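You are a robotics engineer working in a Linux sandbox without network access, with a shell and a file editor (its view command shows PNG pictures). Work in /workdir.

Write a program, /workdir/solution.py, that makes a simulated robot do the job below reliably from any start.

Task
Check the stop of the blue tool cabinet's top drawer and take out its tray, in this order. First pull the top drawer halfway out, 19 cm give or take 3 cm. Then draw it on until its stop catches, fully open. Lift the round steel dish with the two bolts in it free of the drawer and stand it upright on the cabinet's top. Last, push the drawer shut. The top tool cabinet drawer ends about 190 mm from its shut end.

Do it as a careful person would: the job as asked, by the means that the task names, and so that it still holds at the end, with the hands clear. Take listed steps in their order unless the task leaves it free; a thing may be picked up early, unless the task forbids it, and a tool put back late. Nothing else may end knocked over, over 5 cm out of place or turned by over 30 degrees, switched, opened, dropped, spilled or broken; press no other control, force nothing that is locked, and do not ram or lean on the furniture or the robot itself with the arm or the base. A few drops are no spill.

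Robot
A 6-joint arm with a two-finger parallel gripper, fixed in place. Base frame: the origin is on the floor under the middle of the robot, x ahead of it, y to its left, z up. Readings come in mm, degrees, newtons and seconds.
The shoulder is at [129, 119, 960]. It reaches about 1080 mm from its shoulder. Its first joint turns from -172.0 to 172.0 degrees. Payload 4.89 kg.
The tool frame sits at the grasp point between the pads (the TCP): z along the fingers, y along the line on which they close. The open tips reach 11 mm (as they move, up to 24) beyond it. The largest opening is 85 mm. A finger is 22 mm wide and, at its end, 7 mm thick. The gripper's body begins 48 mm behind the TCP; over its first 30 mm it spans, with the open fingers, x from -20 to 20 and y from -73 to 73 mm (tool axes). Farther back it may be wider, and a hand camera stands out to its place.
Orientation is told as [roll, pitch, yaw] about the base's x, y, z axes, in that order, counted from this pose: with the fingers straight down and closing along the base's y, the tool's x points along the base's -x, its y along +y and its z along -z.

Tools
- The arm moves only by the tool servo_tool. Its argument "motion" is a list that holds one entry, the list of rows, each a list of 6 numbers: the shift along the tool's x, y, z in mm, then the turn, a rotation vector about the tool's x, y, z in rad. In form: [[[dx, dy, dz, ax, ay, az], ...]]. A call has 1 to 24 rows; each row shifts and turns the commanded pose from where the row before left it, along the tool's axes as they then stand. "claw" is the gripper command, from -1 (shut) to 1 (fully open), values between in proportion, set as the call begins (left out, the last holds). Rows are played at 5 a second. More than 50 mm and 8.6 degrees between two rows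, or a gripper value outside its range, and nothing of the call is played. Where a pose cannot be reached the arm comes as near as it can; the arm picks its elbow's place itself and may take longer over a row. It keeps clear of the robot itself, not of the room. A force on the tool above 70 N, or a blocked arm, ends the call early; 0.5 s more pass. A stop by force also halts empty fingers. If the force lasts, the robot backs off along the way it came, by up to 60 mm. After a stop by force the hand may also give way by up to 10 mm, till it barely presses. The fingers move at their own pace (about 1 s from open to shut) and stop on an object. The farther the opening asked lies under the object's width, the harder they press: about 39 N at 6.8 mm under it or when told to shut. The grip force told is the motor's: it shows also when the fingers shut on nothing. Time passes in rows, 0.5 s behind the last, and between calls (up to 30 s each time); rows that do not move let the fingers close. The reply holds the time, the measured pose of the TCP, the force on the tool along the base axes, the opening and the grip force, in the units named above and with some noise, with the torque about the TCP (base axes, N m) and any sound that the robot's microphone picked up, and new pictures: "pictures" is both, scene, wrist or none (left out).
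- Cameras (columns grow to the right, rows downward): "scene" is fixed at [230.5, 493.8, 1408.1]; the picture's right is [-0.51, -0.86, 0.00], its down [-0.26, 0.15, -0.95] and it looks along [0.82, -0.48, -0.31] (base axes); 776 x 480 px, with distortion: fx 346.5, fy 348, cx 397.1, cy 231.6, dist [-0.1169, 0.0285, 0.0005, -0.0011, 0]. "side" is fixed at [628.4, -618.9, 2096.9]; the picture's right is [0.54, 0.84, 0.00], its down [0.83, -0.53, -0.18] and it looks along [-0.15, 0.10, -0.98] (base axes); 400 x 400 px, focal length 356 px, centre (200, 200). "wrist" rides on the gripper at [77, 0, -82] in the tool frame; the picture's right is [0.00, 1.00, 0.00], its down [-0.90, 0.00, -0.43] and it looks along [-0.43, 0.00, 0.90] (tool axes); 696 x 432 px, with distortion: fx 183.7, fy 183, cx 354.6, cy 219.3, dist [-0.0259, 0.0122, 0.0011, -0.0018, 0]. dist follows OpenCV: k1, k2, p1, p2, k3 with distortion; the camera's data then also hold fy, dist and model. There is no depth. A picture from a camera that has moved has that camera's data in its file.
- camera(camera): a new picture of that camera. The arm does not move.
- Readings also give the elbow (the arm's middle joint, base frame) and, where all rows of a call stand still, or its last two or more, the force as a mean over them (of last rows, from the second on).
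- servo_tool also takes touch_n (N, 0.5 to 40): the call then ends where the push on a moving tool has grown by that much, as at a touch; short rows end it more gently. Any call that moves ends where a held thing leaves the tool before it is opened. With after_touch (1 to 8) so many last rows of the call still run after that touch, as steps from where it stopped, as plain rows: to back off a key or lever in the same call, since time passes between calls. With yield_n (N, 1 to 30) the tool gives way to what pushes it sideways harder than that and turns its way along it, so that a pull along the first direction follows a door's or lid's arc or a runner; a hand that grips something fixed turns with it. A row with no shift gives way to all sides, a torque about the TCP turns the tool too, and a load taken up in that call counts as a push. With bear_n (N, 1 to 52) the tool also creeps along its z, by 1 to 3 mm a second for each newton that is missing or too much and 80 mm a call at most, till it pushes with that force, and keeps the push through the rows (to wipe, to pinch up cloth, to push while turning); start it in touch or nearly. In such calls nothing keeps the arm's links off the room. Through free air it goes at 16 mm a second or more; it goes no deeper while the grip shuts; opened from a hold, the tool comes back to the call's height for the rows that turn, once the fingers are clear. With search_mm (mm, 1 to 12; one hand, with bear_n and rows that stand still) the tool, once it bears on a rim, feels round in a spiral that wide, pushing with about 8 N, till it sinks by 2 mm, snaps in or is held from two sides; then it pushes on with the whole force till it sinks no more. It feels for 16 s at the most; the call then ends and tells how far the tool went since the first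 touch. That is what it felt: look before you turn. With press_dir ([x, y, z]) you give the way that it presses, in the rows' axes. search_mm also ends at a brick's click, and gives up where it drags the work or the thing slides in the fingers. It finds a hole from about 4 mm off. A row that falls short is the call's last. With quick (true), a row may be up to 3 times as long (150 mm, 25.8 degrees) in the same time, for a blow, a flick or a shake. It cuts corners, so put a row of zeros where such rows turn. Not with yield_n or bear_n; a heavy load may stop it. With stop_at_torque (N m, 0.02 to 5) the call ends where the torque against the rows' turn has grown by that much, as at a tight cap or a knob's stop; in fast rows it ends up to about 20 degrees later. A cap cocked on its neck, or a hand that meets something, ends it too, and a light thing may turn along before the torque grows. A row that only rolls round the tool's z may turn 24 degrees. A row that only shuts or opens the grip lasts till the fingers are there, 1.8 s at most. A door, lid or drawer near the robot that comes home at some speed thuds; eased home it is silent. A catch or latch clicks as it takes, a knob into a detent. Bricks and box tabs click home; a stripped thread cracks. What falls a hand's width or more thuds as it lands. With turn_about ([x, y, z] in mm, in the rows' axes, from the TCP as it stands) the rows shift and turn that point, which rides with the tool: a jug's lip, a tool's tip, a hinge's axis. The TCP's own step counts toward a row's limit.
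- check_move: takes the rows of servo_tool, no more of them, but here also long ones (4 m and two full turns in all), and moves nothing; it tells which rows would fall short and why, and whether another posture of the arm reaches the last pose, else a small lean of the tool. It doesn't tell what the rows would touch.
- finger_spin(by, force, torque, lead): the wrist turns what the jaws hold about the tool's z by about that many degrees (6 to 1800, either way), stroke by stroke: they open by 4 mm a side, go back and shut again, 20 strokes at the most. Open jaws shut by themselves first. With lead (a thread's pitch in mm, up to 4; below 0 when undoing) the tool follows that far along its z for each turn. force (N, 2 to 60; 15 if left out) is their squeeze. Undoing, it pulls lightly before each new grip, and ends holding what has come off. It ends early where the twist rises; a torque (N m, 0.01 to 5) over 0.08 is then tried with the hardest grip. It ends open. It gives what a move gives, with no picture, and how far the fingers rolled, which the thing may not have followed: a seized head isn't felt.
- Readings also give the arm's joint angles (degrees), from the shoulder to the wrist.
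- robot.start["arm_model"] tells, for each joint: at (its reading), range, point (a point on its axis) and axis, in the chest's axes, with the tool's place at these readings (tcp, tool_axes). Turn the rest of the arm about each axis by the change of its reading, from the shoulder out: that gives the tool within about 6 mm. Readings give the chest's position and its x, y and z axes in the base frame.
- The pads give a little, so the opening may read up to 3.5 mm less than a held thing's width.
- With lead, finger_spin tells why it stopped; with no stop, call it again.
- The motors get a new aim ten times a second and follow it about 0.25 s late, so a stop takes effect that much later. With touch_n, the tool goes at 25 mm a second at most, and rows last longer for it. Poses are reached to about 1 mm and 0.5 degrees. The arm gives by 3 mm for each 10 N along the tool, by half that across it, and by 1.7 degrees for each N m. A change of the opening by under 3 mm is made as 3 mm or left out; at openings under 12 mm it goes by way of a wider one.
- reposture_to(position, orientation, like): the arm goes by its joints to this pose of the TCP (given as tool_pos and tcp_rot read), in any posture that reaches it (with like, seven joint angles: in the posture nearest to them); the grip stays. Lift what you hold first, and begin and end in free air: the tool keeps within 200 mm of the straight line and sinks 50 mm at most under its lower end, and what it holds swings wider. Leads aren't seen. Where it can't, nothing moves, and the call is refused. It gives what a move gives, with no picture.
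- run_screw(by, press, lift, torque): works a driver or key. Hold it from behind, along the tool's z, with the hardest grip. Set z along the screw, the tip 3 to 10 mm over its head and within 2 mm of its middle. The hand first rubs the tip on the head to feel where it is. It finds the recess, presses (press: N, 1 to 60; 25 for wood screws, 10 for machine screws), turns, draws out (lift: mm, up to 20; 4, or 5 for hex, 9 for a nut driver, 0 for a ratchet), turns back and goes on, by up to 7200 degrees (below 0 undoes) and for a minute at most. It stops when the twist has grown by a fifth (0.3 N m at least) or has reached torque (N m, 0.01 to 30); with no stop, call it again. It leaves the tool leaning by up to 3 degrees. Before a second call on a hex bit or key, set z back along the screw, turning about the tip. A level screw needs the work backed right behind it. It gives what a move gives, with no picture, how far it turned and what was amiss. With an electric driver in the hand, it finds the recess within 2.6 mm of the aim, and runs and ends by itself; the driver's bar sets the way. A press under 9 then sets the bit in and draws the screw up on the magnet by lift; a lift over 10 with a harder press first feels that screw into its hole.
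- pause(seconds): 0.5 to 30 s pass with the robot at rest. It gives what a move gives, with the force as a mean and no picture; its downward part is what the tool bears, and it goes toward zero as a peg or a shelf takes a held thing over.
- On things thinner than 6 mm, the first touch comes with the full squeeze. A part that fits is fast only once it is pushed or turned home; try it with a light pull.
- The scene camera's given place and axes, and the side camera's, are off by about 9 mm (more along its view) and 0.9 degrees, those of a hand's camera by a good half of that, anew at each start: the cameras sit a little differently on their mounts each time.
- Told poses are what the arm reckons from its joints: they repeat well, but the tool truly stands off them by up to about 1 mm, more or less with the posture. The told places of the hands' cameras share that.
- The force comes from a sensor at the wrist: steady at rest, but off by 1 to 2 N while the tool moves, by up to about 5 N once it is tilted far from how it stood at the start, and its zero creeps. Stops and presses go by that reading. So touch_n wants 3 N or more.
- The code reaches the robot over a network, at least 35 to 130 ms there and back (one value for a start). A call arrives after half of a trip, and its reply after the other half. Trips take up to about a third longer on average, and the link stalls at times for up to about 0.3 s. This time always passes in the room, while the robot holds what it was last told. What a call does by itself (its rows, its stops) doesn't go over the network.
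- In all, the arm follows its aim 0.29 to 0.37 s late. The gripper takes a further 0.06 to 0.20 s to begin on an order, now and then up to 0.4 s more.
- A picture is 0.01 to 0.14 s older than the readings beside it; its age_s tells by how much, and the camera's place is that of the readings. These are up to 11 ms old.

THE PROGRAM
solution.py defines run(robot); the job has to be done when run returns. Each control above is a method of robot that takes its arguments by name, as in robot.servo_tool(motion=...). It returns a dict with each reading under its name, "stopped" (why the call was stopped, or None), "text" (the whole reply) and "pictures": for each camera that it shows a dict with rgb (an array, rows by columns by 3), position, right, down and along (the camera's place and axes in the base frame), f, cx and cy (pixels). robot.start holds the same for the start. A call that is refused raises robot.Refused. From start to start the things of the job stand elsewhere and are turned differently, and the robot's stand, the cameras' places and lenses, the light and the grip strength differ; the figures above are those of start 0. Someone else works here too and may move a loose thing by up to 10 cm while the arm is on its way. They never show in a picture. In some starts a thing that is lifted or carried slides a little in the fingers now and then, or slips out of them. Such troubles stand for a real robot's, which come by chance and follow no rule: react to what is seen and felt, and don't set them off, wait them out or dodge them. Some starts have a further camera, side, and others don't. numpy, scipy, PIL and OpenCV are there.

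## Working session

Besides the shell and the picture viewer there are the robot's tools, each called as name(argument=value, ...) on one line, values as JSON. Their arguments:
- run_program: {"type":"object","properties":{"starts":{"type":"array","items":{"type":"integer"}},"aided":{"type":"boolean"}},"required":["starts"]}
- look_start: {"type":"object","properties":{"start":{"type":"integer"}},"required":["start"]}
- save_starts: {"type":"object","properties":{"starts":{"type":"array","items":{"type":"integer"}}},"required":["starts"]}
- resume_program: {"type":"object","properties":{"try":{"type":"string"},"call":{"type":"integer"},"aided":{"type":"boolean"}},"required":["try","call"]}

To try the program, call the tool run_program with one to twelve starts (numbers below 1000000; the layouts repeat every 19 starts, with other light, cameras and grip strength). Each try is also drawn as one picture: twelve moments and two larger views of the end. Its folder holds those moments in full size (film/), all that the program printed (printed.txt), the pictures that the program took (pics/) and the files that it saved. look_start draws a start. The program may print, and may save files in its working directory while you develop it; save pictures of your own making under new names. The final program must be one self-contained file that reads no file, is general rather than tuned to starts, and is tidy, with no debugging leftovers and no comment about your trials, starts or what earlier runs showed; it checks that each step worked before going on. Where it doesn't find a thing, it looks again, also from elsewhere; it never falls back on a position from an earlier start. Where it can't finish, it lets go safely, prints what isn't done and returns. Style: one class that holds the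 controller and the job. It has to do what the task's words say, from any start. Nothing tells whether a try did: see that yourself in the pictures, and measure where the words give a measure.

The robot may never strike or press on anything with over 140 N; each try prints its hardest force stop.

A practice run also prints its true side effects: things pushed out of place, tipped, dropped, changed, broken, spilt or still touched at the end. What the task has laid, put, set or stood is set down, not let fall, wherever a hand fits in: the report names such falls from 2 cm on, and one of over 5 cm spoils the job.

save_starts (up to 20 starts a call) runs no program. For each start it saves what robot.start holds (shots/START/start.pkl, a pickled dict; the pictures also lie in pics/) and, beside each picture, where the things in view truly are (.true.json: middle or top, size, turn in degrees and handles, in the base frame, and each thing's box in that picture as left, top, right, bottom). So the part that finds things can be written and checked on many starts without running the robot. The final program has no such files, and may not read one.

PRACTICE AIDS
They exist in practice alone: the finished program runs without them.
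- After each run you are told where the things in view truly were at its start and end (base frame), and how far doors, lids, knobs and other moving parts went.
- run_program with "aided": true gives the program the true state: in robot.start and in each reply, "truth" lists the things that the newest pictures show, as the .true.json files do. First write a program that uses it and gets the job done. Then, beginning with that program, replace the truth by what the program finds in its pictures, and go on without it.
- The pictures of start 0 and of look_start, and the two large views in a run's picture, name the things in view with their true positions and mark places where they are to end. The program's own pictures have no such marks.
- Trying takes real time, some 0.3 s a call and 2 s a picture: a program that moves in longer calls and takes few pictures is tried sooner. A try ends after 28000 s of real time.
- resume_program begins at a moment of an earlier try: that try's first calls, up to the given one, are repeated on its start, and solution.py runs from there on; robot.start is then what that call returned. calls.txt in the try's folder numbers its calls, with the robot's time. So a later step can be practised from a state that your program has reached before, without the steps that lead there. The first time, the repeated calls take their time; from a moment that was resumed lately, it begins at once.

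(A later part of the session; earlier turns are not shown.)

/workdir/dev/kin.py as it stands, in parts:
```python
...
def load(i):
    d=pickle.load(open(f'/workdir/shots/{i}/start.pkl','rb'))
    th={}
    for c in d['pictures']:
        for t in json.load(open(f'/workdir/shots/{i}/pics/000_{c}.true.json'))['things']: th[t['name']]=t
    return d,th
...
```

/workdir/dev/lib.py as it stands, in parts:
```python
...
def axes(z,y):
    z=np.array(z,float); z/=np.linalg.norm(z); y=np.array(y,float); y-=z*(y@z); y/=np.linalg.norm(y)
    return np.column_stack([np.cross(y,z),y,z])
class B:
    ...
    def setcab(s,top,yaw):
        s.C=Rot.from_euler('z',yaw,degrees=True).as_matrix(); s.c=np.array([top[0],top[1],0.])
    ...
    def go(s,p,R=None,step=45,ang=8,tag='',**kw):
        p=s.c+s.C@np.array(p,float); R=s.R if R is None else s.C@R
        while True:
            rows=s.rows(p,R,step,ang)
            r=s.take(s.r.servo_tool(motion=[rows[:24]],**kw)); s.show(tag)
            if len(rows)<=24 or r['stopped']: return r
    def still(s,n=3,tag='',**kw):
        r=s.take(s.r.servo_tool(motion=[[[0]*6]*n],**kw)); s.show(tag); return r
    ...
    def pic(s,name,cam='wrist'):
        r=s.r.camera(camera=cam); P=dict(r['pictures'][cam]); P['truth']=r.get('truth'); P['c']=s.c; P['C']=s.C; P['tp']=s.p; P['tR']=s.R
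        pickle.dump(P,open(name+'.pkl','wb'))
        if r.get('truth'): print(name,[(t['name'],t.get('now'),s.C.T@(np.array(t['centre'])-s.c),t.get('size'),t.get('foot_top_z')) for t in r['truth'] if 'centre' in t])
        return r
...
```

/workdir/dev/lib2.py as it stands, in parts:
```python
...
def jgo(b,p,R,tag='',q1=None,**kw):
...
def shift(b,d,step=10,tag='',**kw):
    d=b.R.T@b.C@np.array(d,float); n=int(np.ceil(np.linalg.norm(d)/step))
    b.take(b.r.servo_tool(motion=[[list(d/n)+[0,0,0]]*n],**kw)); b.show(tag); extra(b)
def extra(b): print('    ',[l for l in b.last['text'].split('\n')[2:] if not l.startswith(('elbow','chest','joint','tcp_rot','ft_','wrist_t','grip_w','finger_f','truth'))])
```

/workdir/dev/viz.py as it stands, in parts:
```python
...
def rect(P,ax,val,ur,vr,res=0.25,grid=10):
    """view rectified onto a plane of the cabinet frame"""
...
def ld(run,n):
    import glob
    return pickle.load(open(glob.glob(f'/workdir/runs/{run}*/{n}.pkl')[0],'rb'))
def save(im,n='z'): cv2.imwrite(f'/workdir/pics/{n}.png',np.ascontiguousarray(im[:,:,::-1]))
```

```bash
cd /workdir; cut -c1-330 runs/004_start7/printed.txt | grep -v "^l[0-9] " | head -24; python3 -c "
import pickle, cv2, numpy as np
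L=[pickle.load(open(f'runs/004_start7/{n}.pkl','rb'))['rgb'] for n in ('l1','l2','l3','l4')]
cv2.imwrite('pics/z.png',np.vstack([np.hstack(L[:2]),np.hstack(L[2:])])[:,:,::-1])"
```

```text
a t 3.1 p [-200.2 -419.5 1100.1] z [  -0.3    0.  -100. ] F [0.4 0.1 0.6] T [-0.   0.1  0. ] w 85.2 0.0 q [6.2, 16.1, 0.0, 77.7, 93.5, 90.0, -83.7] stop None {}
pre t 6.5 p [-198.6 -334.3  919.4] z [-70.7  70.7  -0.2] F [5.6 0.5 1.6] T [-0.2 -0.   0.6] w 55.2 0.2 q [-1.6, 65.0, 0.0, 42.8, 18.0, 46.6, -90.0] stop None {}
in t 10.0 p [-200.6 -263.7  920.8] z [-70.7  70.7  -0.2] F [5.6 0.1 1.6] T [-0.2 -0.   0.5] w 55.2 0.1 q [3.7, 67.3, 0.0, 37.9, 15.4, 41.3, -90.0] stop None {}
grip t 13.2 p [-200.  -264.5  916.2] z [-70.7  70.7  -0.3] F [ 5.6 -0.2  0.9] T [-0.1  0.1  0.6] w 24.0 21.6 q [3.6, 67.6, 0.0, 37.9, 15.8, 41.4, -90.1] stop None {}
     ['mean force: [5.64, -0.49, 0.01]']
pull t 17.7 p [-200.1 -453.1  916.3] z [-70.7  70.7  -0.5] F [4.2 5.  1.1] T [0.1 0.1 0.5] w 24.0 22.0 q [-10.6, 63.3, 0.0, 46.5, 20.2, 55.6, -90.0] stop None {}
     []
rest t 19.2 p [-200.1 -453.3  916.3] z [-70.7  70.7  -0.5] F [3.7 5.1 1. ] T [0.  0.2 0.5] w 24.0 21.8 q [-10.6, 63.3, 0.0, 46.5, 20.3, 55.6, -90.0] stop None {}
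     ['mean force: [4.16, 4.96, 0.98]']
pull t 23.6 p [-200.2 -624.1  916.5] z [-70.7  70.7  -0.5] F [ 1.3  5.3 -1.9] T [-0.2 -0.1  0.6] w 24.0 21.4 q [-23.0, 67.3, 0.0, 38.5, 16.1, 68.0, -90.2] stop None {}
     []
pull t 25.6 p [-199.8 -639.7  916.2] z [-70.5  71.   -0.5] F [5.2 2.6 1.7] T [-0.2  0.   0.5] w 24.0 21.9 q [-24.1, 68.0, 0.0, 37.0, 15.3, 68.9, -90.1] stop stopped in row 7: the force on the tool changed by as much as was asked; the commanded pose now lies on the row's line, as far along as the tool got {}
     ["stopped in row 7: the force on the tool changed by as much as was asked; the commanded pose now lies on the row's line, as far along as the tool got"]
rel t 28.0 p [-199.2 -640.   918.2] z [-70.6  70.8  -0.5] F [6.5 0.6 1.4] T [-0.2  0.   0.7] w 55.6 0.0 q [-24.1, 68.1, 0.0, 36.4, 14.9, 68.9, -90.1] stop None {}
back t 29.3 p [-199.1 -690.1  918.6] z [-71.   70.5  -0.9] F [6.  1.1 1.5] T [-0.2  0.   0.6] w 55.6 0.0 q [-27.3, 71.6, 0.0, 29.3, 11.4, 72.5, -90.1] stop None {}
     []
a t 32.7 p [-199.4 -649.2 1099.8] z [  -0.    -0.2 -100. ] F [-0.1  0.3  0. ] T [-0.1 -0.   0. ] w 85.2 0.1 q [-16.1, 11.6, 0.0, 83.4, 95.0, 90.1, -105.8] stop None {}
a t 36.1 p [-100.7 -420.3 1200.4] z [  -0.2    0.2 -100. ] F [-0.9 -0.2  0.4] T [ 0.  -0.1  0. ] w 85.2 0.1 q [5.2, 33.4, 0.0, 37.6, 70.9, 89.9, 4.9] stop None {}
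a t 38.0 p [  -0.3 -420.3 1049.9] z [  -0.2   -0.2 -100. ] F [ 0.1 -0.1  0.4] T [0. 0. 0.] w 85.2 0.1 q [4.6, 47.7, 0.0, 35.5, 83.1, 90.1, 4.8] stop None {}
a t 41.4 p [  -0.5 -350.1 1049.9] z [   0.3   -0.2 -100. ] F [ 0.3 -0.5  0.4] T [ 0.1  0.  -0. ] w 85.2 0.1 q [9.5, 52.5, 0.0, 26.8, 79.4, 90.2, -80.6] stop None {}
a t 44.9 p [-100.6 -520.1 1020.3] z [  -0.2    0.3 -100. ] F [ 0.2 -0.1  0.2] T [ 0.   0.1 -0. ] w 85.2 0.2 q [-3.1, 27.9, 0.0, 73.0, 100.7, 89.8, -3.0] stop None {}
```

View /workdir/pics/z.png

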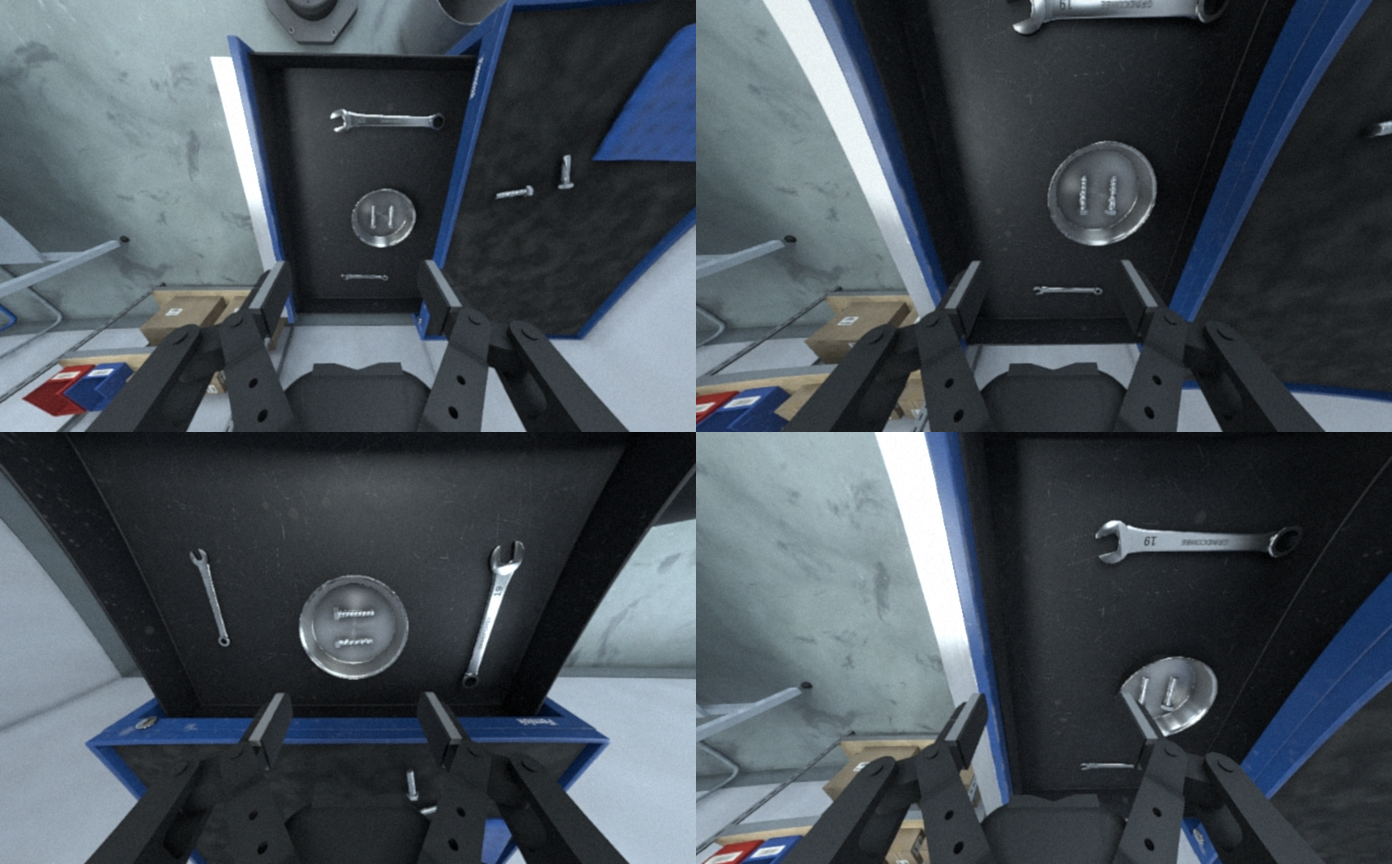

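```bash
cd /workdir/dev; cat > e4.py <<'EOF'
def run(robot):
    b=B(robot); b.setcab([850,618],0)
    jgo(b,[-150,-400,1000],axes([1,0,-1.5],[0,1,0]),tag='a',claw=1)
    b.go([-110,-348,925],axes([1,0,-0.9],[0,1,0]),tag='a'); b.pic('d1')
    b.go([-60,-348,1000],axes([0,0,-1],[0,1,0]),tag='a')
    b.go([50,-348,960],axes([0,0,-1],[0,1,0]),tag='a'); b.pic('d2')
    b.go([-20,-348,925],axes([0,0,-1],[0,1,0]),tag='a'); b.pic('d3')
    b.go([-100,-348,900],axes([0,0,-1],[0,1,0]),tag='a'); b.pic('d4')
    b.go([-100,-400,1000],axes([0,0,-1],[0,1,0]),tag='a')
    b.go([-200,-610,980],axes([0,0,-1],[0,1,0]),tag='a'); b.pic('d5')
    b.go([-200,-550,980],axes([0,0,-1],[0,1,0]),tag='a'); b.pic('d6')
EOF
cat lib.py lib2.py e4.py > ../solution.py; tail -3 ../runs/004_start7/calls.txt
```

```text
18 41.5 s camera
19 44.9 s servo_tool
20 45.0 s camera
```

resume_program(try="004_start7", call=19)

```text
start 7: the program ran to its end; ended at 59 s after 15 calls; force stops 0; side effects: dish was dragged, not carried; picture: runs/005_start7/film.png
truly, at the start (base frame, mm): top tool cabinet drawer middle [850.0, 519.0, 872.0], slid to 0.0 (shut 0.0, open 375.0); tool cabinet top top [850.0, 618.0, 960.0], turned 0.0 degrees
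truly, at the end (base frame, mm): top tool cabinet drawer middle [850.0, 144.0, 872.0], slid to 375.0 (shut 0.0, open 375.0); steel parts dish middle [850.0, 270.0, 873.0], turned 180.0 degrees; tool cabinet top top [850.0, 618.0, 960.0], turned 0.0 degrees; spanner middle [640.0, 270.0, 857.0], turned -90.0 degrees; bolt middle [850.0, 248.0, 875.0], turned 180.0 degrees; bolt middle [850.0, 292.0, 875.0], turned 180.0 degrees; bolt middle [760.0, 490.0, 969.0], turned -79.0 degrees
truly, parts that move: top tool cabinet drawer slides from 0 (shut) to 375 (open) mm: 0 at the start, 0 to 375 on the way, 375 at the end; second tool cabinet drawer slides from 0 (shut) to 375 (open) mm: 0 at the start, 0 to 0 on the way, 0 at the end; third tool cabinet drawer slides from 0 (shut) to 375 (open) mm: 0 at the start, 0 to 0 on the way, 0 at the end; fourth tool cabinet drawer slides from 0 (shut) to 375 (open) mm: 0 at the start, 0 to 0 on the way, 0 at the end
a t 46.8 p [-150.2 -399.8  999.9] z [ 55.3  -0.  -83.3] F [ 0.5  0.2 -1. ] T [-0.  0. -0.] w 85.2 0.2 q [9.3, 17.2, 0.0, 106.8, 157.2, 95.1, 7.9] stop None {}
a t 48.1 p [-109.9 -347.9  925.2] z [ 74.3  -0.  -66.9] F [ 0.7  0.  -1.8] T [-0.  -0.1  0. ] w 85.2 0.0 q [14.8, 33.3, 0.0, 106.8, 187.2, 101.0, 9.7] stop None {}
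a t 50.4 p [ -59.8 -348.6  999.5] z [   0.     0.3 -100. ] F [-0.8  0.4 -0.3] T [-0.1 -0.1 -0. ] w 85.2 0.0 q [10.3, 40.6, 0.0, 55.5, 96.1, 89.8, 10.3] stop None {}
a t 51.7 p [  49.7 -347.6  960.4] z [  -0.2    0.3 -100. ] F [-0.7  0.5 -0.1] T [-0.1 -0.1 -0. ] w 85.2 0.1 q [9.1, 65.0, 0.0, 15.8, 80.8, 89.8, 9.1] stop None {}
a t 53.1 p [ -19.9 -349.   924.2] z [   0.3   -0.7 -100. ] F [0.2 0.3 0.2] T [-0.   0.1  0. ] w 85.2 0.1 q [9.9, 48.8, 0.0, 52.1, 101.0, 90.4, 10.0] stop None {}
a t 54.3 p [ -99.3 -347.3  900.5] z [  -0.     0.5 -100. ] F [-0.3  0.5  0.5] T [-0.1 -0.  -0. ] w 85.2 0.1 q [10.9, 38.8, 0.0, 73.4, 112.3, 89.7, 10.5] stop None {}
a t 55.8 p [-100.3 -400.  1000.3] z [  -0.2   -0.2 -100. ] F [-0.3  0.  -0.6] T [-0. -0. -0.] w 85.2 0.0 q [6.9, 32.3, 0.0, 69.0, 101.2, 90.1, 7.1] stop None {}
a t 57.8 p [-200.  -610.5  979.5] z [   0.    0. -100.] F [0.1 0.5 0.6] T [-0.1  0.1 -0. ] w 85.2 0.1 q [-12.4, 15.3, 0.0, 96.9, 112.2, 90.0, -12.2] stop None {}
a t 59.0 p [-200.1 -549.1  980.2] z [  -0.2   -0.3 -100. ] F [0.2 0.2 0.5] T [-0.  0. -0.] w 85.2 0.0 q [-6.3, 15.8, 0.0, 96.2, 111.8, 90.2, -6.6] stop None {}
```

```bash
cd /workdir/dev; python3 -c "
from viz import *
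L=[ld('005',k) for k in ('d1','d2','d3','d4','d5','d6')]
save(np.vstack([np.hstack([p['rgb'] for p in L[i:i+2]]) for i in (0,2,4)]))
r=[]
for z in (894,866):
  r.append(np.hstack([rect(p,2,z,(-90,90),(-438,-258),res=0.3) for p in L[:3]]))
save(np.vstack(r),'z2')
"
```

```text
(no output)
```

View /workdir/pics/z.png

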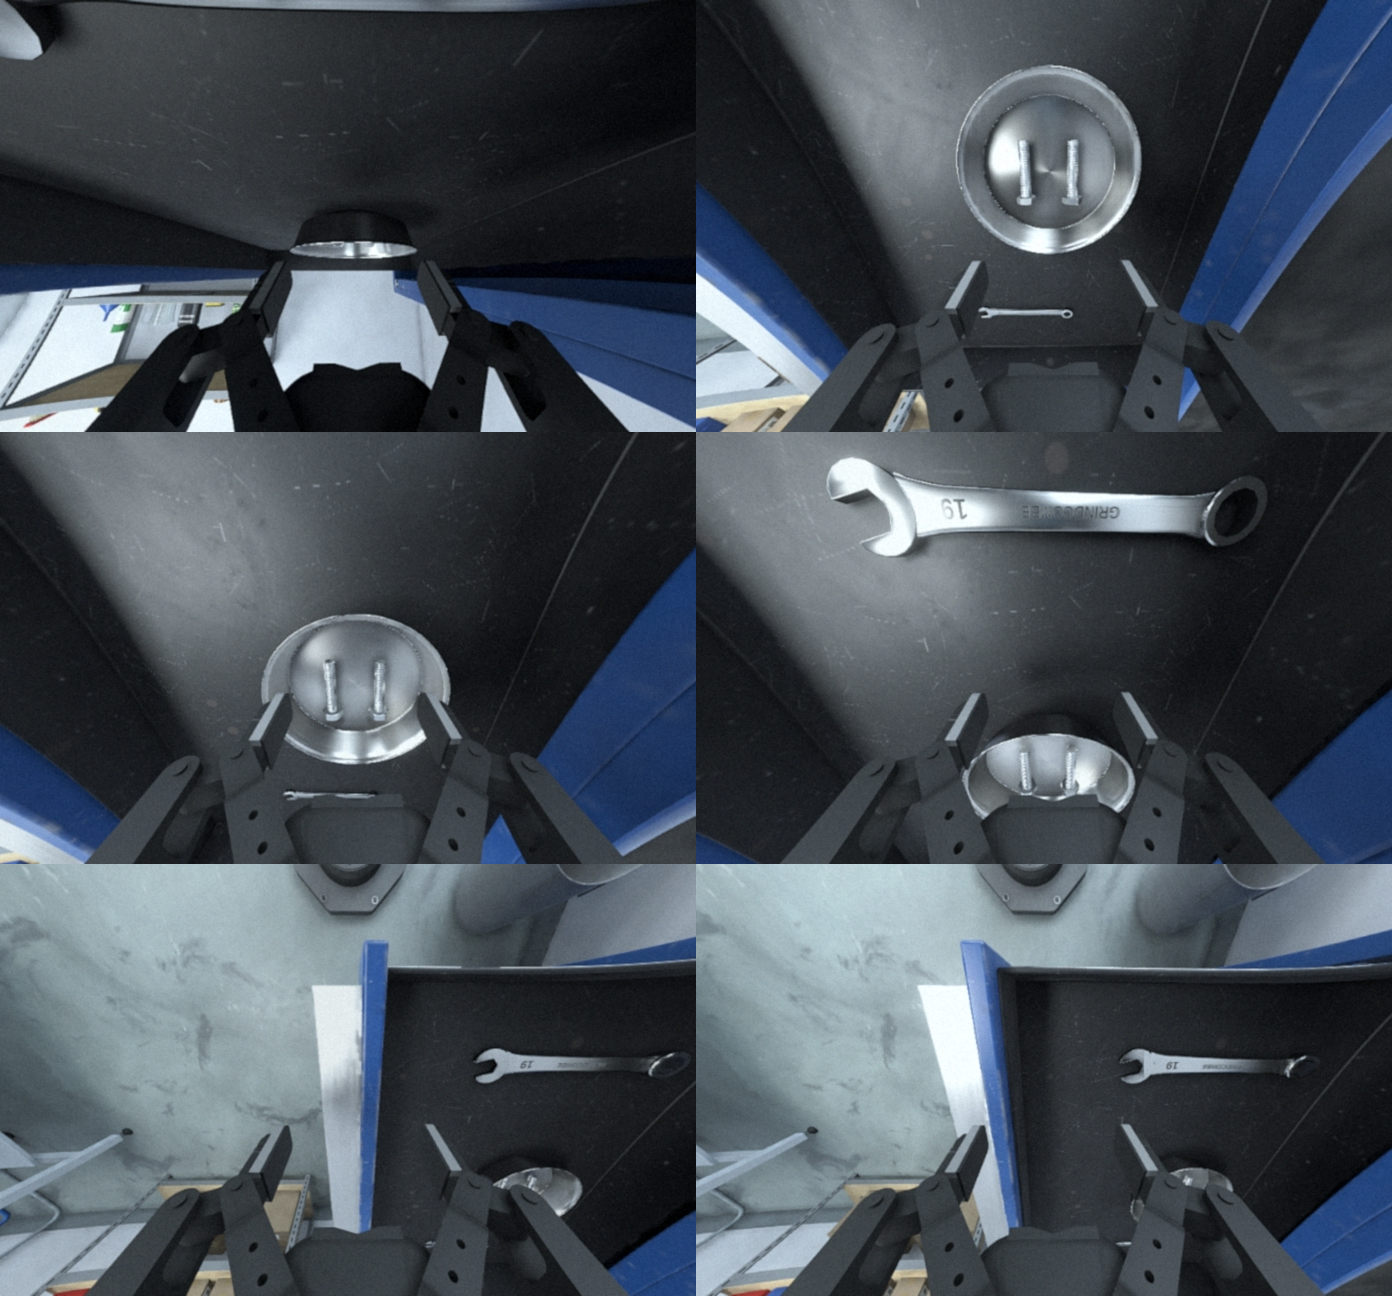

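View /workdir/pics/z2.png

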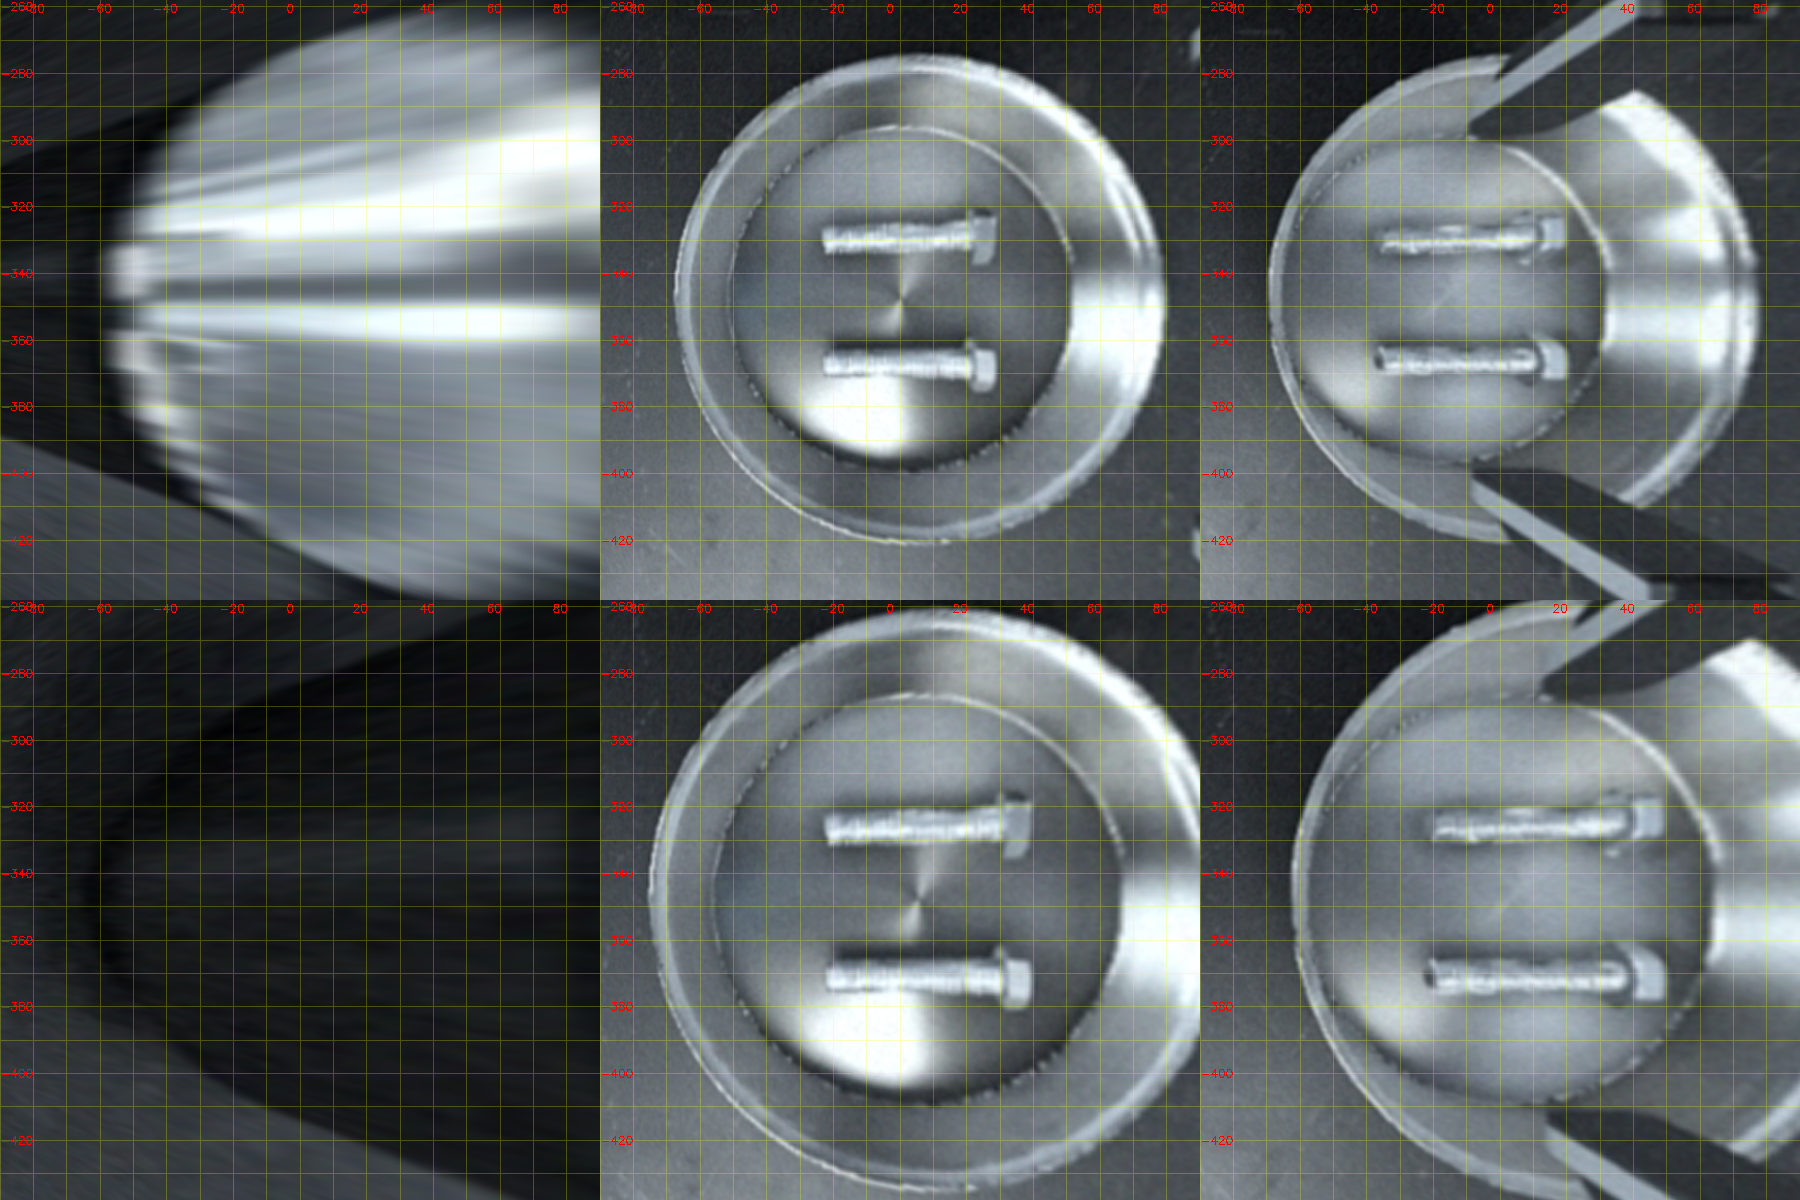

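```bash
cd /workdir/dev; python3 -c "
from viz import *
L=[ld('005',k) for k in ('d5','d6')]
a=np.hstack([rect(p,2,930,(-340,-180),(-660,-540),res=0.2) for p in L])
l1,l3=ld('004','l1'),ld('004','l3')
b=np.hstack([rect(l1,2,970,(-400,-80),(-300,-60),res=0.4),rect(l3,2,970,(-400,-80),(-300,-60),res=0.4)])
save(np.vstack([a,b]))
p=ld('003','pre2'); q=ld('003','in')
save(np.hstack([rect(k,1,-231,(-360,-200),(800,1000),res=0.25) for k in (p,q)]),'z2')
"
```

```text
(no output)
```

View /workdir/pics/z.png

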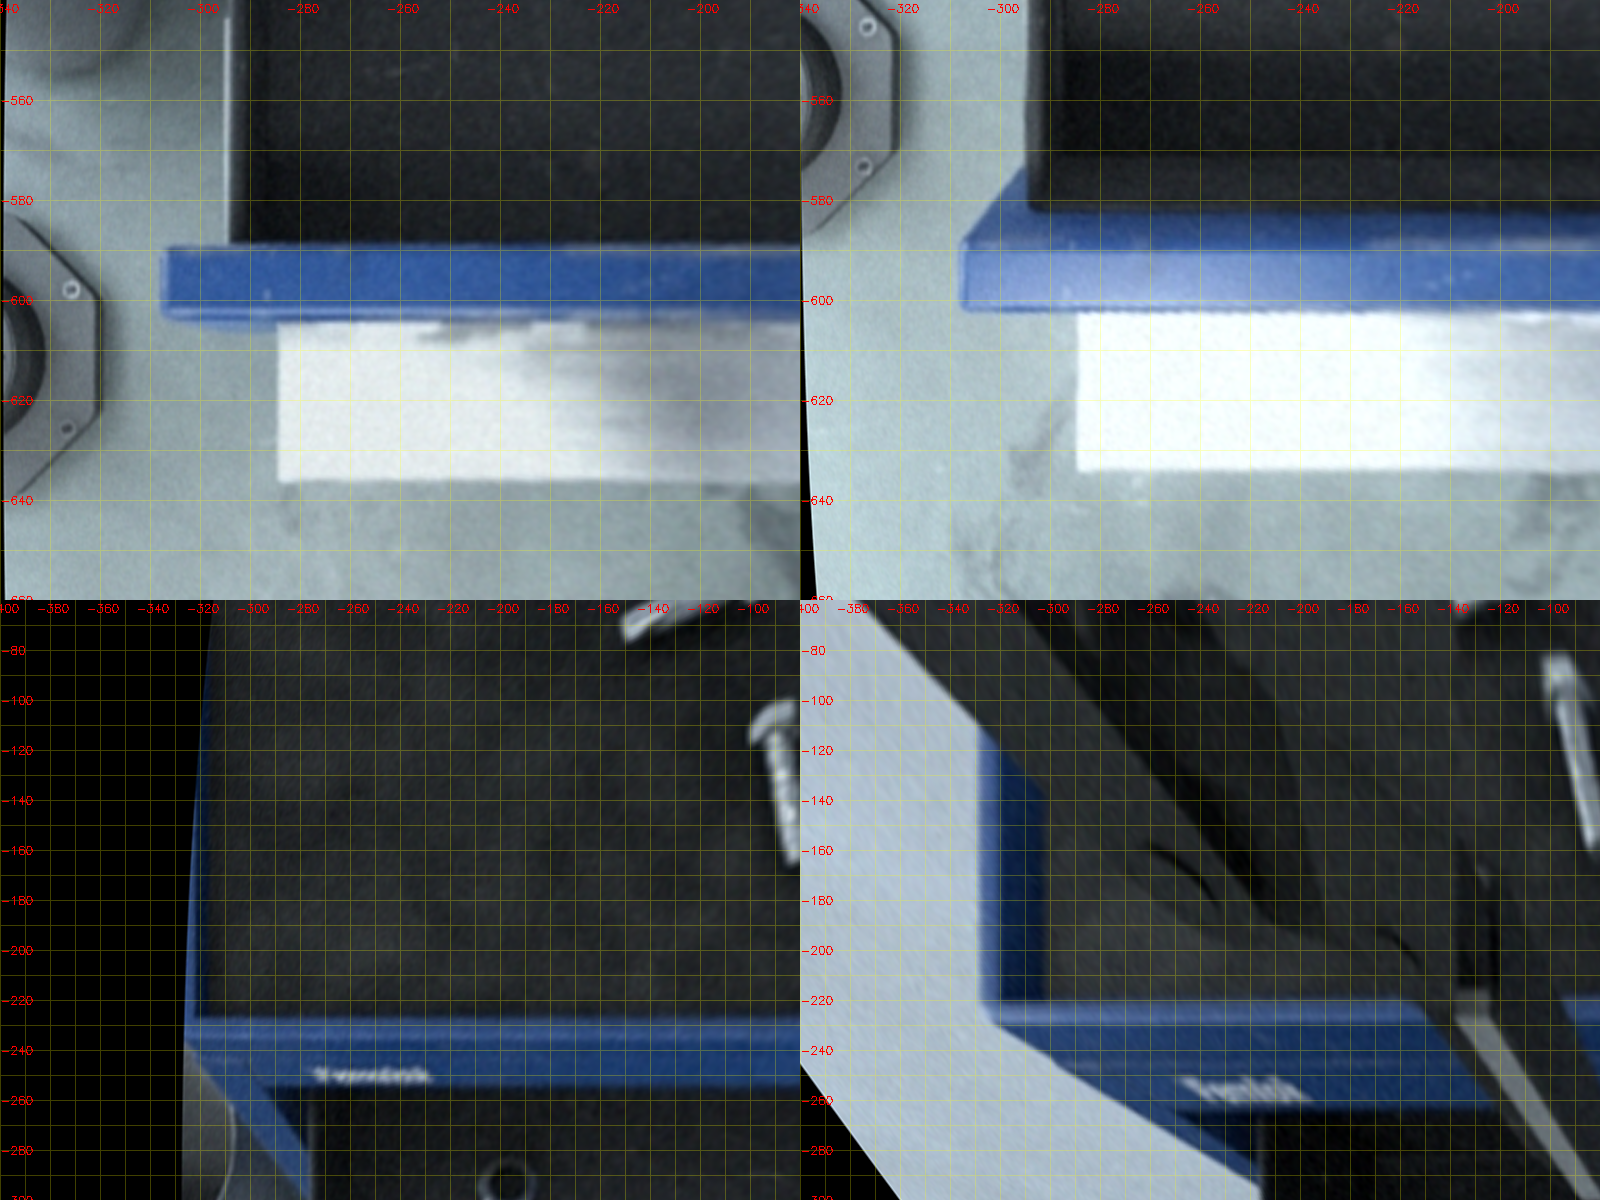

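View /workdir/pics/z2.png

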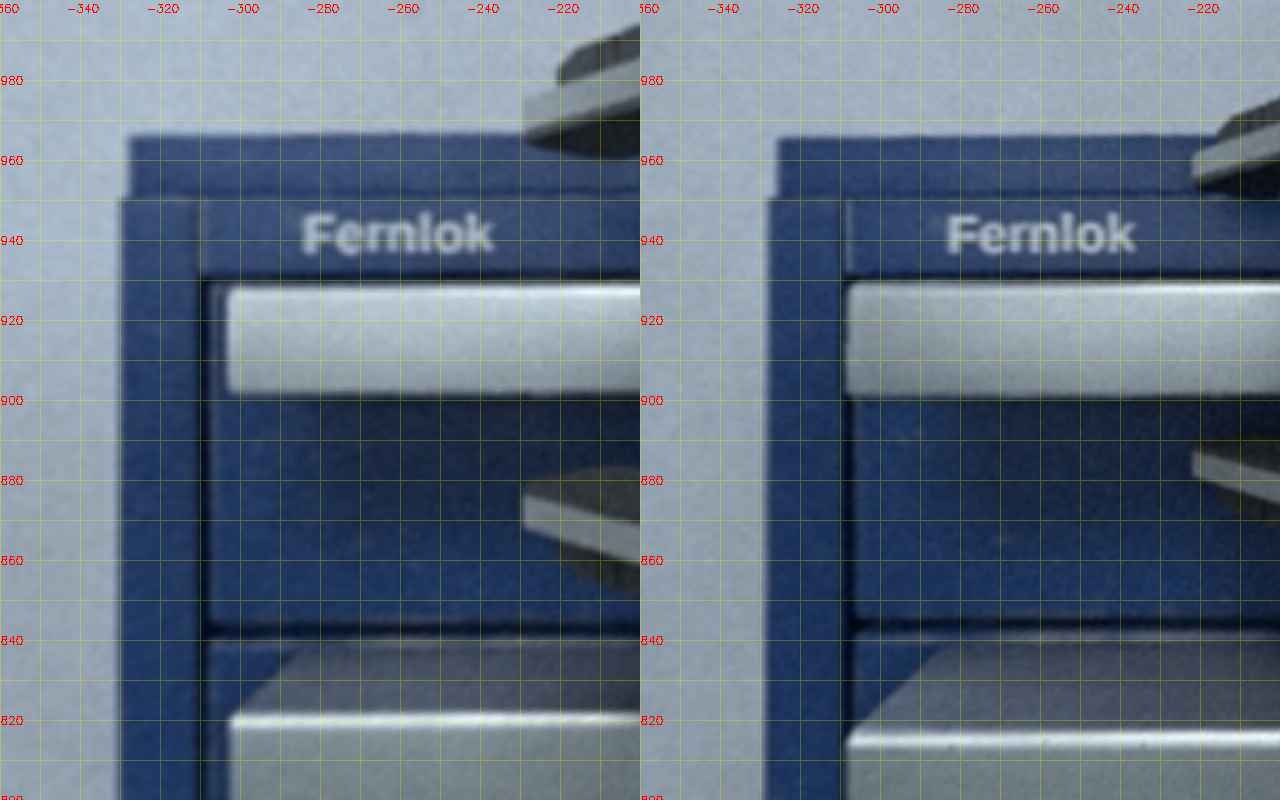

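```bash
cd /workdir/dev; cat > e5.py <<'EOF'
def dish(b,tag):
    r=b.r.camera(camera='side')
    print(tag,[(t['name'],b.C.T@(np.array(t['centre'])-b.c),t.get('tilt'),t.get('yaw'),t.get('foot_top_z')) for t in r['truth'] if t['name'] in('steel parts dish','bolt')])
def run(robot):
    b=B(robot); b.setcab([850,618],0)
    a=np.radians(18); z=np.array([np.sin(a),0,-np.cos(a)]); G=axes(z,[-1,0,0])
    rim=np.array([-71.5,-348,894]); g=rim-2*z
    jgo(b,g-100*z,G,tag='a',claw=-0.3)
    b.go(g-35*z,G,tag='pre'); b.pic('g0')
    b.go(g,G,step=5,tag='in',touch_n=4); b.still(3,tag='s'); extra(b); b.pic('g1')
    b.still(6,claw=-1,tag='grip'); extra(b); b.pic('g2'); dish(b,'gripped')
    for k in range(3): shift(b,[0,0,4],2,'lift')
    b.still(4); extra(b); dish(b,'lifted')
    shift(b,[0,0,130],10,'lift'); b.still(4); extra(b); b.pic('g3'); dish(b,'lifted')
    shift(b,[60,0,0],15,'over')
    shift(b,[0,230,0],15,'over'); dish(b,'over')
    shift(b,[0,0,-45],2,'down',touch_n=3); b.still(4); extra(b); dish(b,'down'); b.pic('g4')
    b.still(5,claw=-0.3); dish(b,'free')
    shift(b,-60*z,10,'out'); dish(b,'free')
EOF
cat lib.py lib2.py e5.py > ../solution.py
```

```text
(no output)
```

resume_program(try="004_start7", call=19, aided=true)

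```text
start 7: the program ran to its end; ended at 84 s after 29 calls; force stops 0; side effects: none; picture: runs/006_start7/film.png
truly, at the start (base frame, mm): top tool cabinet drawer middle [850.0, 519.0, 872.0], slid to 0.0 (shut 0.0, open 375.0); tool cabinet top top [850.0, 618.0, 960.0], turned 0.0 degrees
truly, at the end (base frame, mm): top tool cabinet drawer middle [850.0, 144.0, 872.0], slid to 375.0 (shut 0.0, open 375.0); steel parts dish middle [911.0, 501.0, 981.0], turned 180.0 degrees; tool cabinet top top [850.0, 618.0, 960.0], turned 0.0 degrees; bolt middle [760.0, 490.0, 969.0], turned -79.0 degrees; bolt middle [911.0, 479.0, 983.0], turned 180.0 degrees; bolt middle [911.0, 523.0, 983.0], turned 180.0 degrees; bolt middle [720.0, 570.0, 969.0], turned -160.0 degrees; folded cleaning cloth middle [625.0, 690.0, 970.0], turned 180.0 degrees; second tool cabinet drawer middle [850.0, 519.0, 779.0], slid to 0.0 (shut 0.0, open 375.0); spanner middle [640.0, 270.0, 857.0], turned -90.0 degrees; third tool cabinet drawer middle [850.0, 519.0, 685.0], slid to 0.0 (shut 0.0, open 375.0); spanner middle [1060.0, 234.0, 855.0], turned -90.0 degrees
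truly, parts that move: top tool cabinet drawer slides from 0 (shut) to 375 (open) mm: 0 at the start, 0 to 375 on the way, 375 at the end; second tool cabinet drawer slides from 0 (shut) to 375 (open) mm: 0 at the start, 0 to 0 on the way, 0 at the end; third tool cabinet drawer slides from 0 (shut) to 375 (open) mm: 0 at the start, 0 to 0 on the way, 0 at the end
79.5 p [ -12.  -117.3 1008.8] z [ 31.6  -0.2 -94.9] F [ 0.7 -0.3 -3.6] T [0.1 0.1 0. ] w 5.2 20.5 q [26.6, 59.1, 0.0, 26.2, 101.9, 98.2, -64.7] stop None {}
     ['mean force: [0.59, -0.13, -3.41]']
down [('steel parts dish', array([  61., -117.,  982.]), 2, 180.0, [959.0, 1006.0]), ('bolt', array([ 61., -96., 984.]), 2, 180.0, [974.0, 994.0]), ('bolt', array([  61., -139.,  984.]), 2, 180.0, [974.0, 993.0]), ('bolt', array([ -90., -128.,  969.]), 0, -79.0, [960.0, 977.0]), ('bolt', array([-130.,  -48.,  969.]), 0, -160.0, [960.0, 977.0])]
g4 [('top tool cabinet drawer', 375.0, array([   0., -474.,  872.]), None, None), ('steel parts dish', None, array([  61., -117.,  982.]), [150.0, 146.0, 42.0], [959.0, 1006.0]), ('bolt', None, array([ 61., -96., 984.]), [58.0, 20.0, 17.0], [974.0, 994.0]), ('bolt', None, array([  61., -139.,  984.]), [58.0, 20.0, 17.0], [974.0, 993.0]), ('bolt', None, array([ -90., -128.,  969.]), [58.0, 20.0, 17.0], [960.0, 977.0]), ('bolt', None, array([-130.,  -48.,  969.]), [58.0, 20.0, 17.0], [960.0, 977.0]), ('second tool cabinet drawer', 0.0, array([  0., -99., 779.]), None, None), ('folded cleaning cloth', None, array([-225.,   72.,  970.]), [161.0, 168.0, 20.0], [960.0, 980.0]), ('third tool cabinet drawer', 0.0, array([  0., -99., 685.]), None, None), ('spanner', None, array([-210., -348.,  857.]), [235.0, 44.0, 12.0], [850.0, 865.0]), ('spanner', None, array([ 210., -384.,  855.]),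 [141.0, 23.0, 7.0], [851.0, 860.0])]
 t 81.9 p [ -12.1 -117.3 1008. ] z [ 31.6  -0.2 -94.9] F [ 0.2 -0.4 -0.5] T [0.1 0.  0. ] w 30.0 0.0 q [26.6, 59.1, 0.0, 26.3, 102.0, 98.2, -64.7] stop None {}
free [('steel parts dish', array([  61., -117.,  981.]), 0, 180.0, [960.0, 1002.0]), ('bolt', array([  61., -139.,  983.]), 0, 180.0, [974.0, 991.0]), ('bolt', array([ 61., -95., 983.]), 0, 180.0, [974.0, 991.0]), ('bolt', array([ -90., -128.,  969.]), 0, -79.0, [960.0, 977.0]), ('bolt', array([-130.,  -48.,  969.]), 0, -160.0, [960.0, 977.0])]
out t 84.0 p [ -30.  -117.5 1065.7] z [ 31.6  -0.1 -94.9] F [-0.3  0.6 -0.9] T [-0.1 -0.1 -0. ] w 30.0 0.1 q [27.1, 56.8, 0.0, 22.2, 95.6, 98.3, -64.2] stop None {}
     []
free [('steel parts dish', array([  61., -117.,  981.]), 0, 180.0, [960.0, 1002.0]), ('bolt', array([ -90., -128.,  969.]), 0, -79.0, [960.0, 977.0]), ('bolt', array([  61., -139.,  983.]), 0, 180.0, [974.0, 991.0]), ('bolt', array([ 61., -95., 983.]), 0, 180.0, [974.0, 991.0]), ('bolt', array([-130.,  -48.,  969.]), 0, -160.0, [960.0, 977.0])]
```

```bash
cd /workdir; cut -c1-200 runs/006_start7/printed.txt | grep -v "^g[0-9] " | grep -v "^ *\[\]" | head -24; python3 -c "
import pickle, cv2, numpy as np
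L=[pickle.load(open(f'runs/006_start7/{n}.pkl','rb'))['rgb'] for n in ('g0','g1','g2','g4')]
cv2.imwrite('pics/z.png',np.vstack([np.hstack(L[:2]),np.hstack(L[2:])])[:,:,::-1])"
```

```text
a t 48.0 p [-102.4 -347.4  990.3] z [ 30.7  -0.  -95.2] F [-0.2 -0.4 -0.7] T [ 0.1 -0.1  0. ] w 30.0 0.2 q [12.3, 27.6, 0.0, 84.2, 129.4, 93.7, -78.3] stop None {}
pre t 49.2 p [ -82.8 -348.   929.9] z [ 30.6   0.2 -95.2] F [-0.7  0.2 -0.9] T [-0.  -0.1  0. ] w 30.0 0.1 q [11.8, 33.4, 0.0, 84.7, 135.6, 93.5, -78.7] stop None {}
in t 51.7 p [ -71.9 -348.4  895.8] z [ 31.4  -0.1 -94.9] F [-0.7  0.2 -0.3] T [-0.  -0.1 -0. ] w 30.0 0.0 q [11.7, 36.8, 0.0, 84.8, 139.5, 93.8, -78.9] stop None {}
s t 53.0 p [ -72.  -348.3  895.3] z [ 31.4  -0.1 -94.9] F [-0.5  0.1 -0.5] T [-0.  -0.1 -0. ] w 30.0 0.1 q [11.7, 36.8, 0.0, 84.9, 139.6, 93.8, -78.9] stop None {}
     ['mean force: [-0.61, 0.26, -0.47]']
grip t 55.7 p [ -72.1 -348.3  895.3] z [ 31.6  -0.3 -94.9] F [-1.2  0.8 -0.5] T [-0.1 -0.2  0. ] w 5.2 21.1 q [11.8, 36.8, 0.0, 85.0, 139.8, 93.8, -79.0] stop None {}
     ['mean force: [-0.95, 0.55, -0.5]']
gripped [('steel parts dish', array([   0., -348.,  873.]), 0, 180.0, [852.0, 894.0]), ('bolt', array([   0., -326.,  875.]), 0, 180.0, [866.0, 883.0]), ('bolt', array([   0., -370.,  875.]), 0, 180.0
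lift t 57.1 p [ -71.8 -348.2  898.4] z [ 31.1  -0.1 -95.1] F [ 1.   0.3 -3.4] T [-0.  0.  0.] w 5.2 20.5 q [11.7, 36.7, 0.0, 84.5, 139.0, 93.7, -79.0] stop None {}
lift t 58.3 p [ -71.8 -348.3  901.7] z [ 30.4  -0.2 -95.3] F [ 0.2 -0.6 -5. ] T [0.1 0.3 0. ] w 5.2 20.8 q [11.7, 36.5, 0.0, 84.1, 137.9, 93.7, -78.9] stop None {}
lift t 59.5 p [ -72.1 -348.2  906.6] z [ 31.2  -0.1 -95. ] F [-1.2  0.  -2.8] T [ 0. -0. -0.] w 7.6 0.9 q [11.7, 36.1, 0.0, 84.2, 138.2, 93.8, -78.9] stop None {}
 t 61.9 p [ -71.8 -348.5  907.4] z [ 30.6  -0.3 -95.2] F [ 0.2 -0.3 -1.1] T [ 0.   0.3 -0. ] w 5.2 20.3 q [11.7, 36.1, 0.0, 83.8, 137.3, 93.7, -79.0] stop None {}
     ['mean force: [-0.34, -0.12, -0.94]']
lifted [('steel parts dish', array([   1., -348.,  879.]), 3, 180.0, [853.0, 905.0]), ('bolt', array([   1., -326.,  881.]), 3, -180.0, [871.0, 891.0]), ('bolt', array([   1., -370.,  880.]), 3, -180.
lift t 66.2 p [ -72.4 -348.2 1036.7] z [ 30.9   0.2 -95.1] F [ 0.1  0.2 -3.8] T [-0.   0.3 -0. ] w 5.2 20.5 q [11.6, 29.3, 0.0, 74.6, 121.6, 93.4, -78.9] stop None {}
 t 67.8 p [ -72.4 -348.2 1036.8] z [ 30.9   0.2 -95.1] F [ 0.   0.4 -3.8] T [-0.1  0.3 -0. ] w 5.2 20.8 q [11.6, 29.3, 0.0, 74.6, 121.6, 93.4, -78.9] stop None {}
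     ['mean force: [0.03, 0.18, -3.88]']
lifted [('steel parts dish', array([   1., -348., 1009.]), 3, 180.0, [983.0, 1034.0]), ('bolt', array([   1., -326., 1011.]), 3, -180.0, [1000.0, 1021.0]), ('bolt', array([   1., -370., 1010.]), 3, -1
over t 69.8 p [ -12.3 -348.3 1036.9] z [ 30.9   0.2 -95.1] F [-0.2  0.2 -4.8] T [-0.   0.2 -0. ] w 5.2 20.7 q [10.7, 37.4, 0.0, 61.6, 116.7, 93.2, -79.8] stop None {}
over t 73.8 p [ -13.1 -118.2 1037.2] z [ 31.1   0.2 -95.1] F [-0.4  0.1 -5. ] T [-0.   0.2 -0. ] w 5.2 20.8 q [26.5, 60.2, 0.0, 19.8, 96.3, 97.8, -64.7] stop None {}
over [('steel parts dish', array([  60., -118., 1009.]), 3, 180.0, [983.0, 1034.0]), ('bolt', array([  60.,  -96., 1011.]), 3, -180.0, [1000.0, 1021.0]), ('bolt', array([  60., -140., 1010.]), 3, -180
down t 77.9 p [ -11.9 -117.3 1008.7] z [ 31.7  -0.1 -94.8] F [ 0.2 -0.2 -3.2] T [0.1 0.  0. ] w 5.2 20.0 q [26.6, 59.1, 0.0, 26.3, 102.0, 98.2, -64.7] stop stopped in row 17: the force on the tool cha
     ["stopped in row 17: the force on the tool changed by as much as was asked; the commanded pose now lies on the row's line, as far along as the tool got"]
 t 79.5 p [ -12.  -117.3 1008.8] z [ 31.6  -0.2 -94.9] F [ 0.7 -0.3 -3.6] T [0.1 0.1 0. ] w 5.2 20.5 q [26.6, 59.1, 0.0, 26.2, 101.9, 98.2, -64.7] stop None {}
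```

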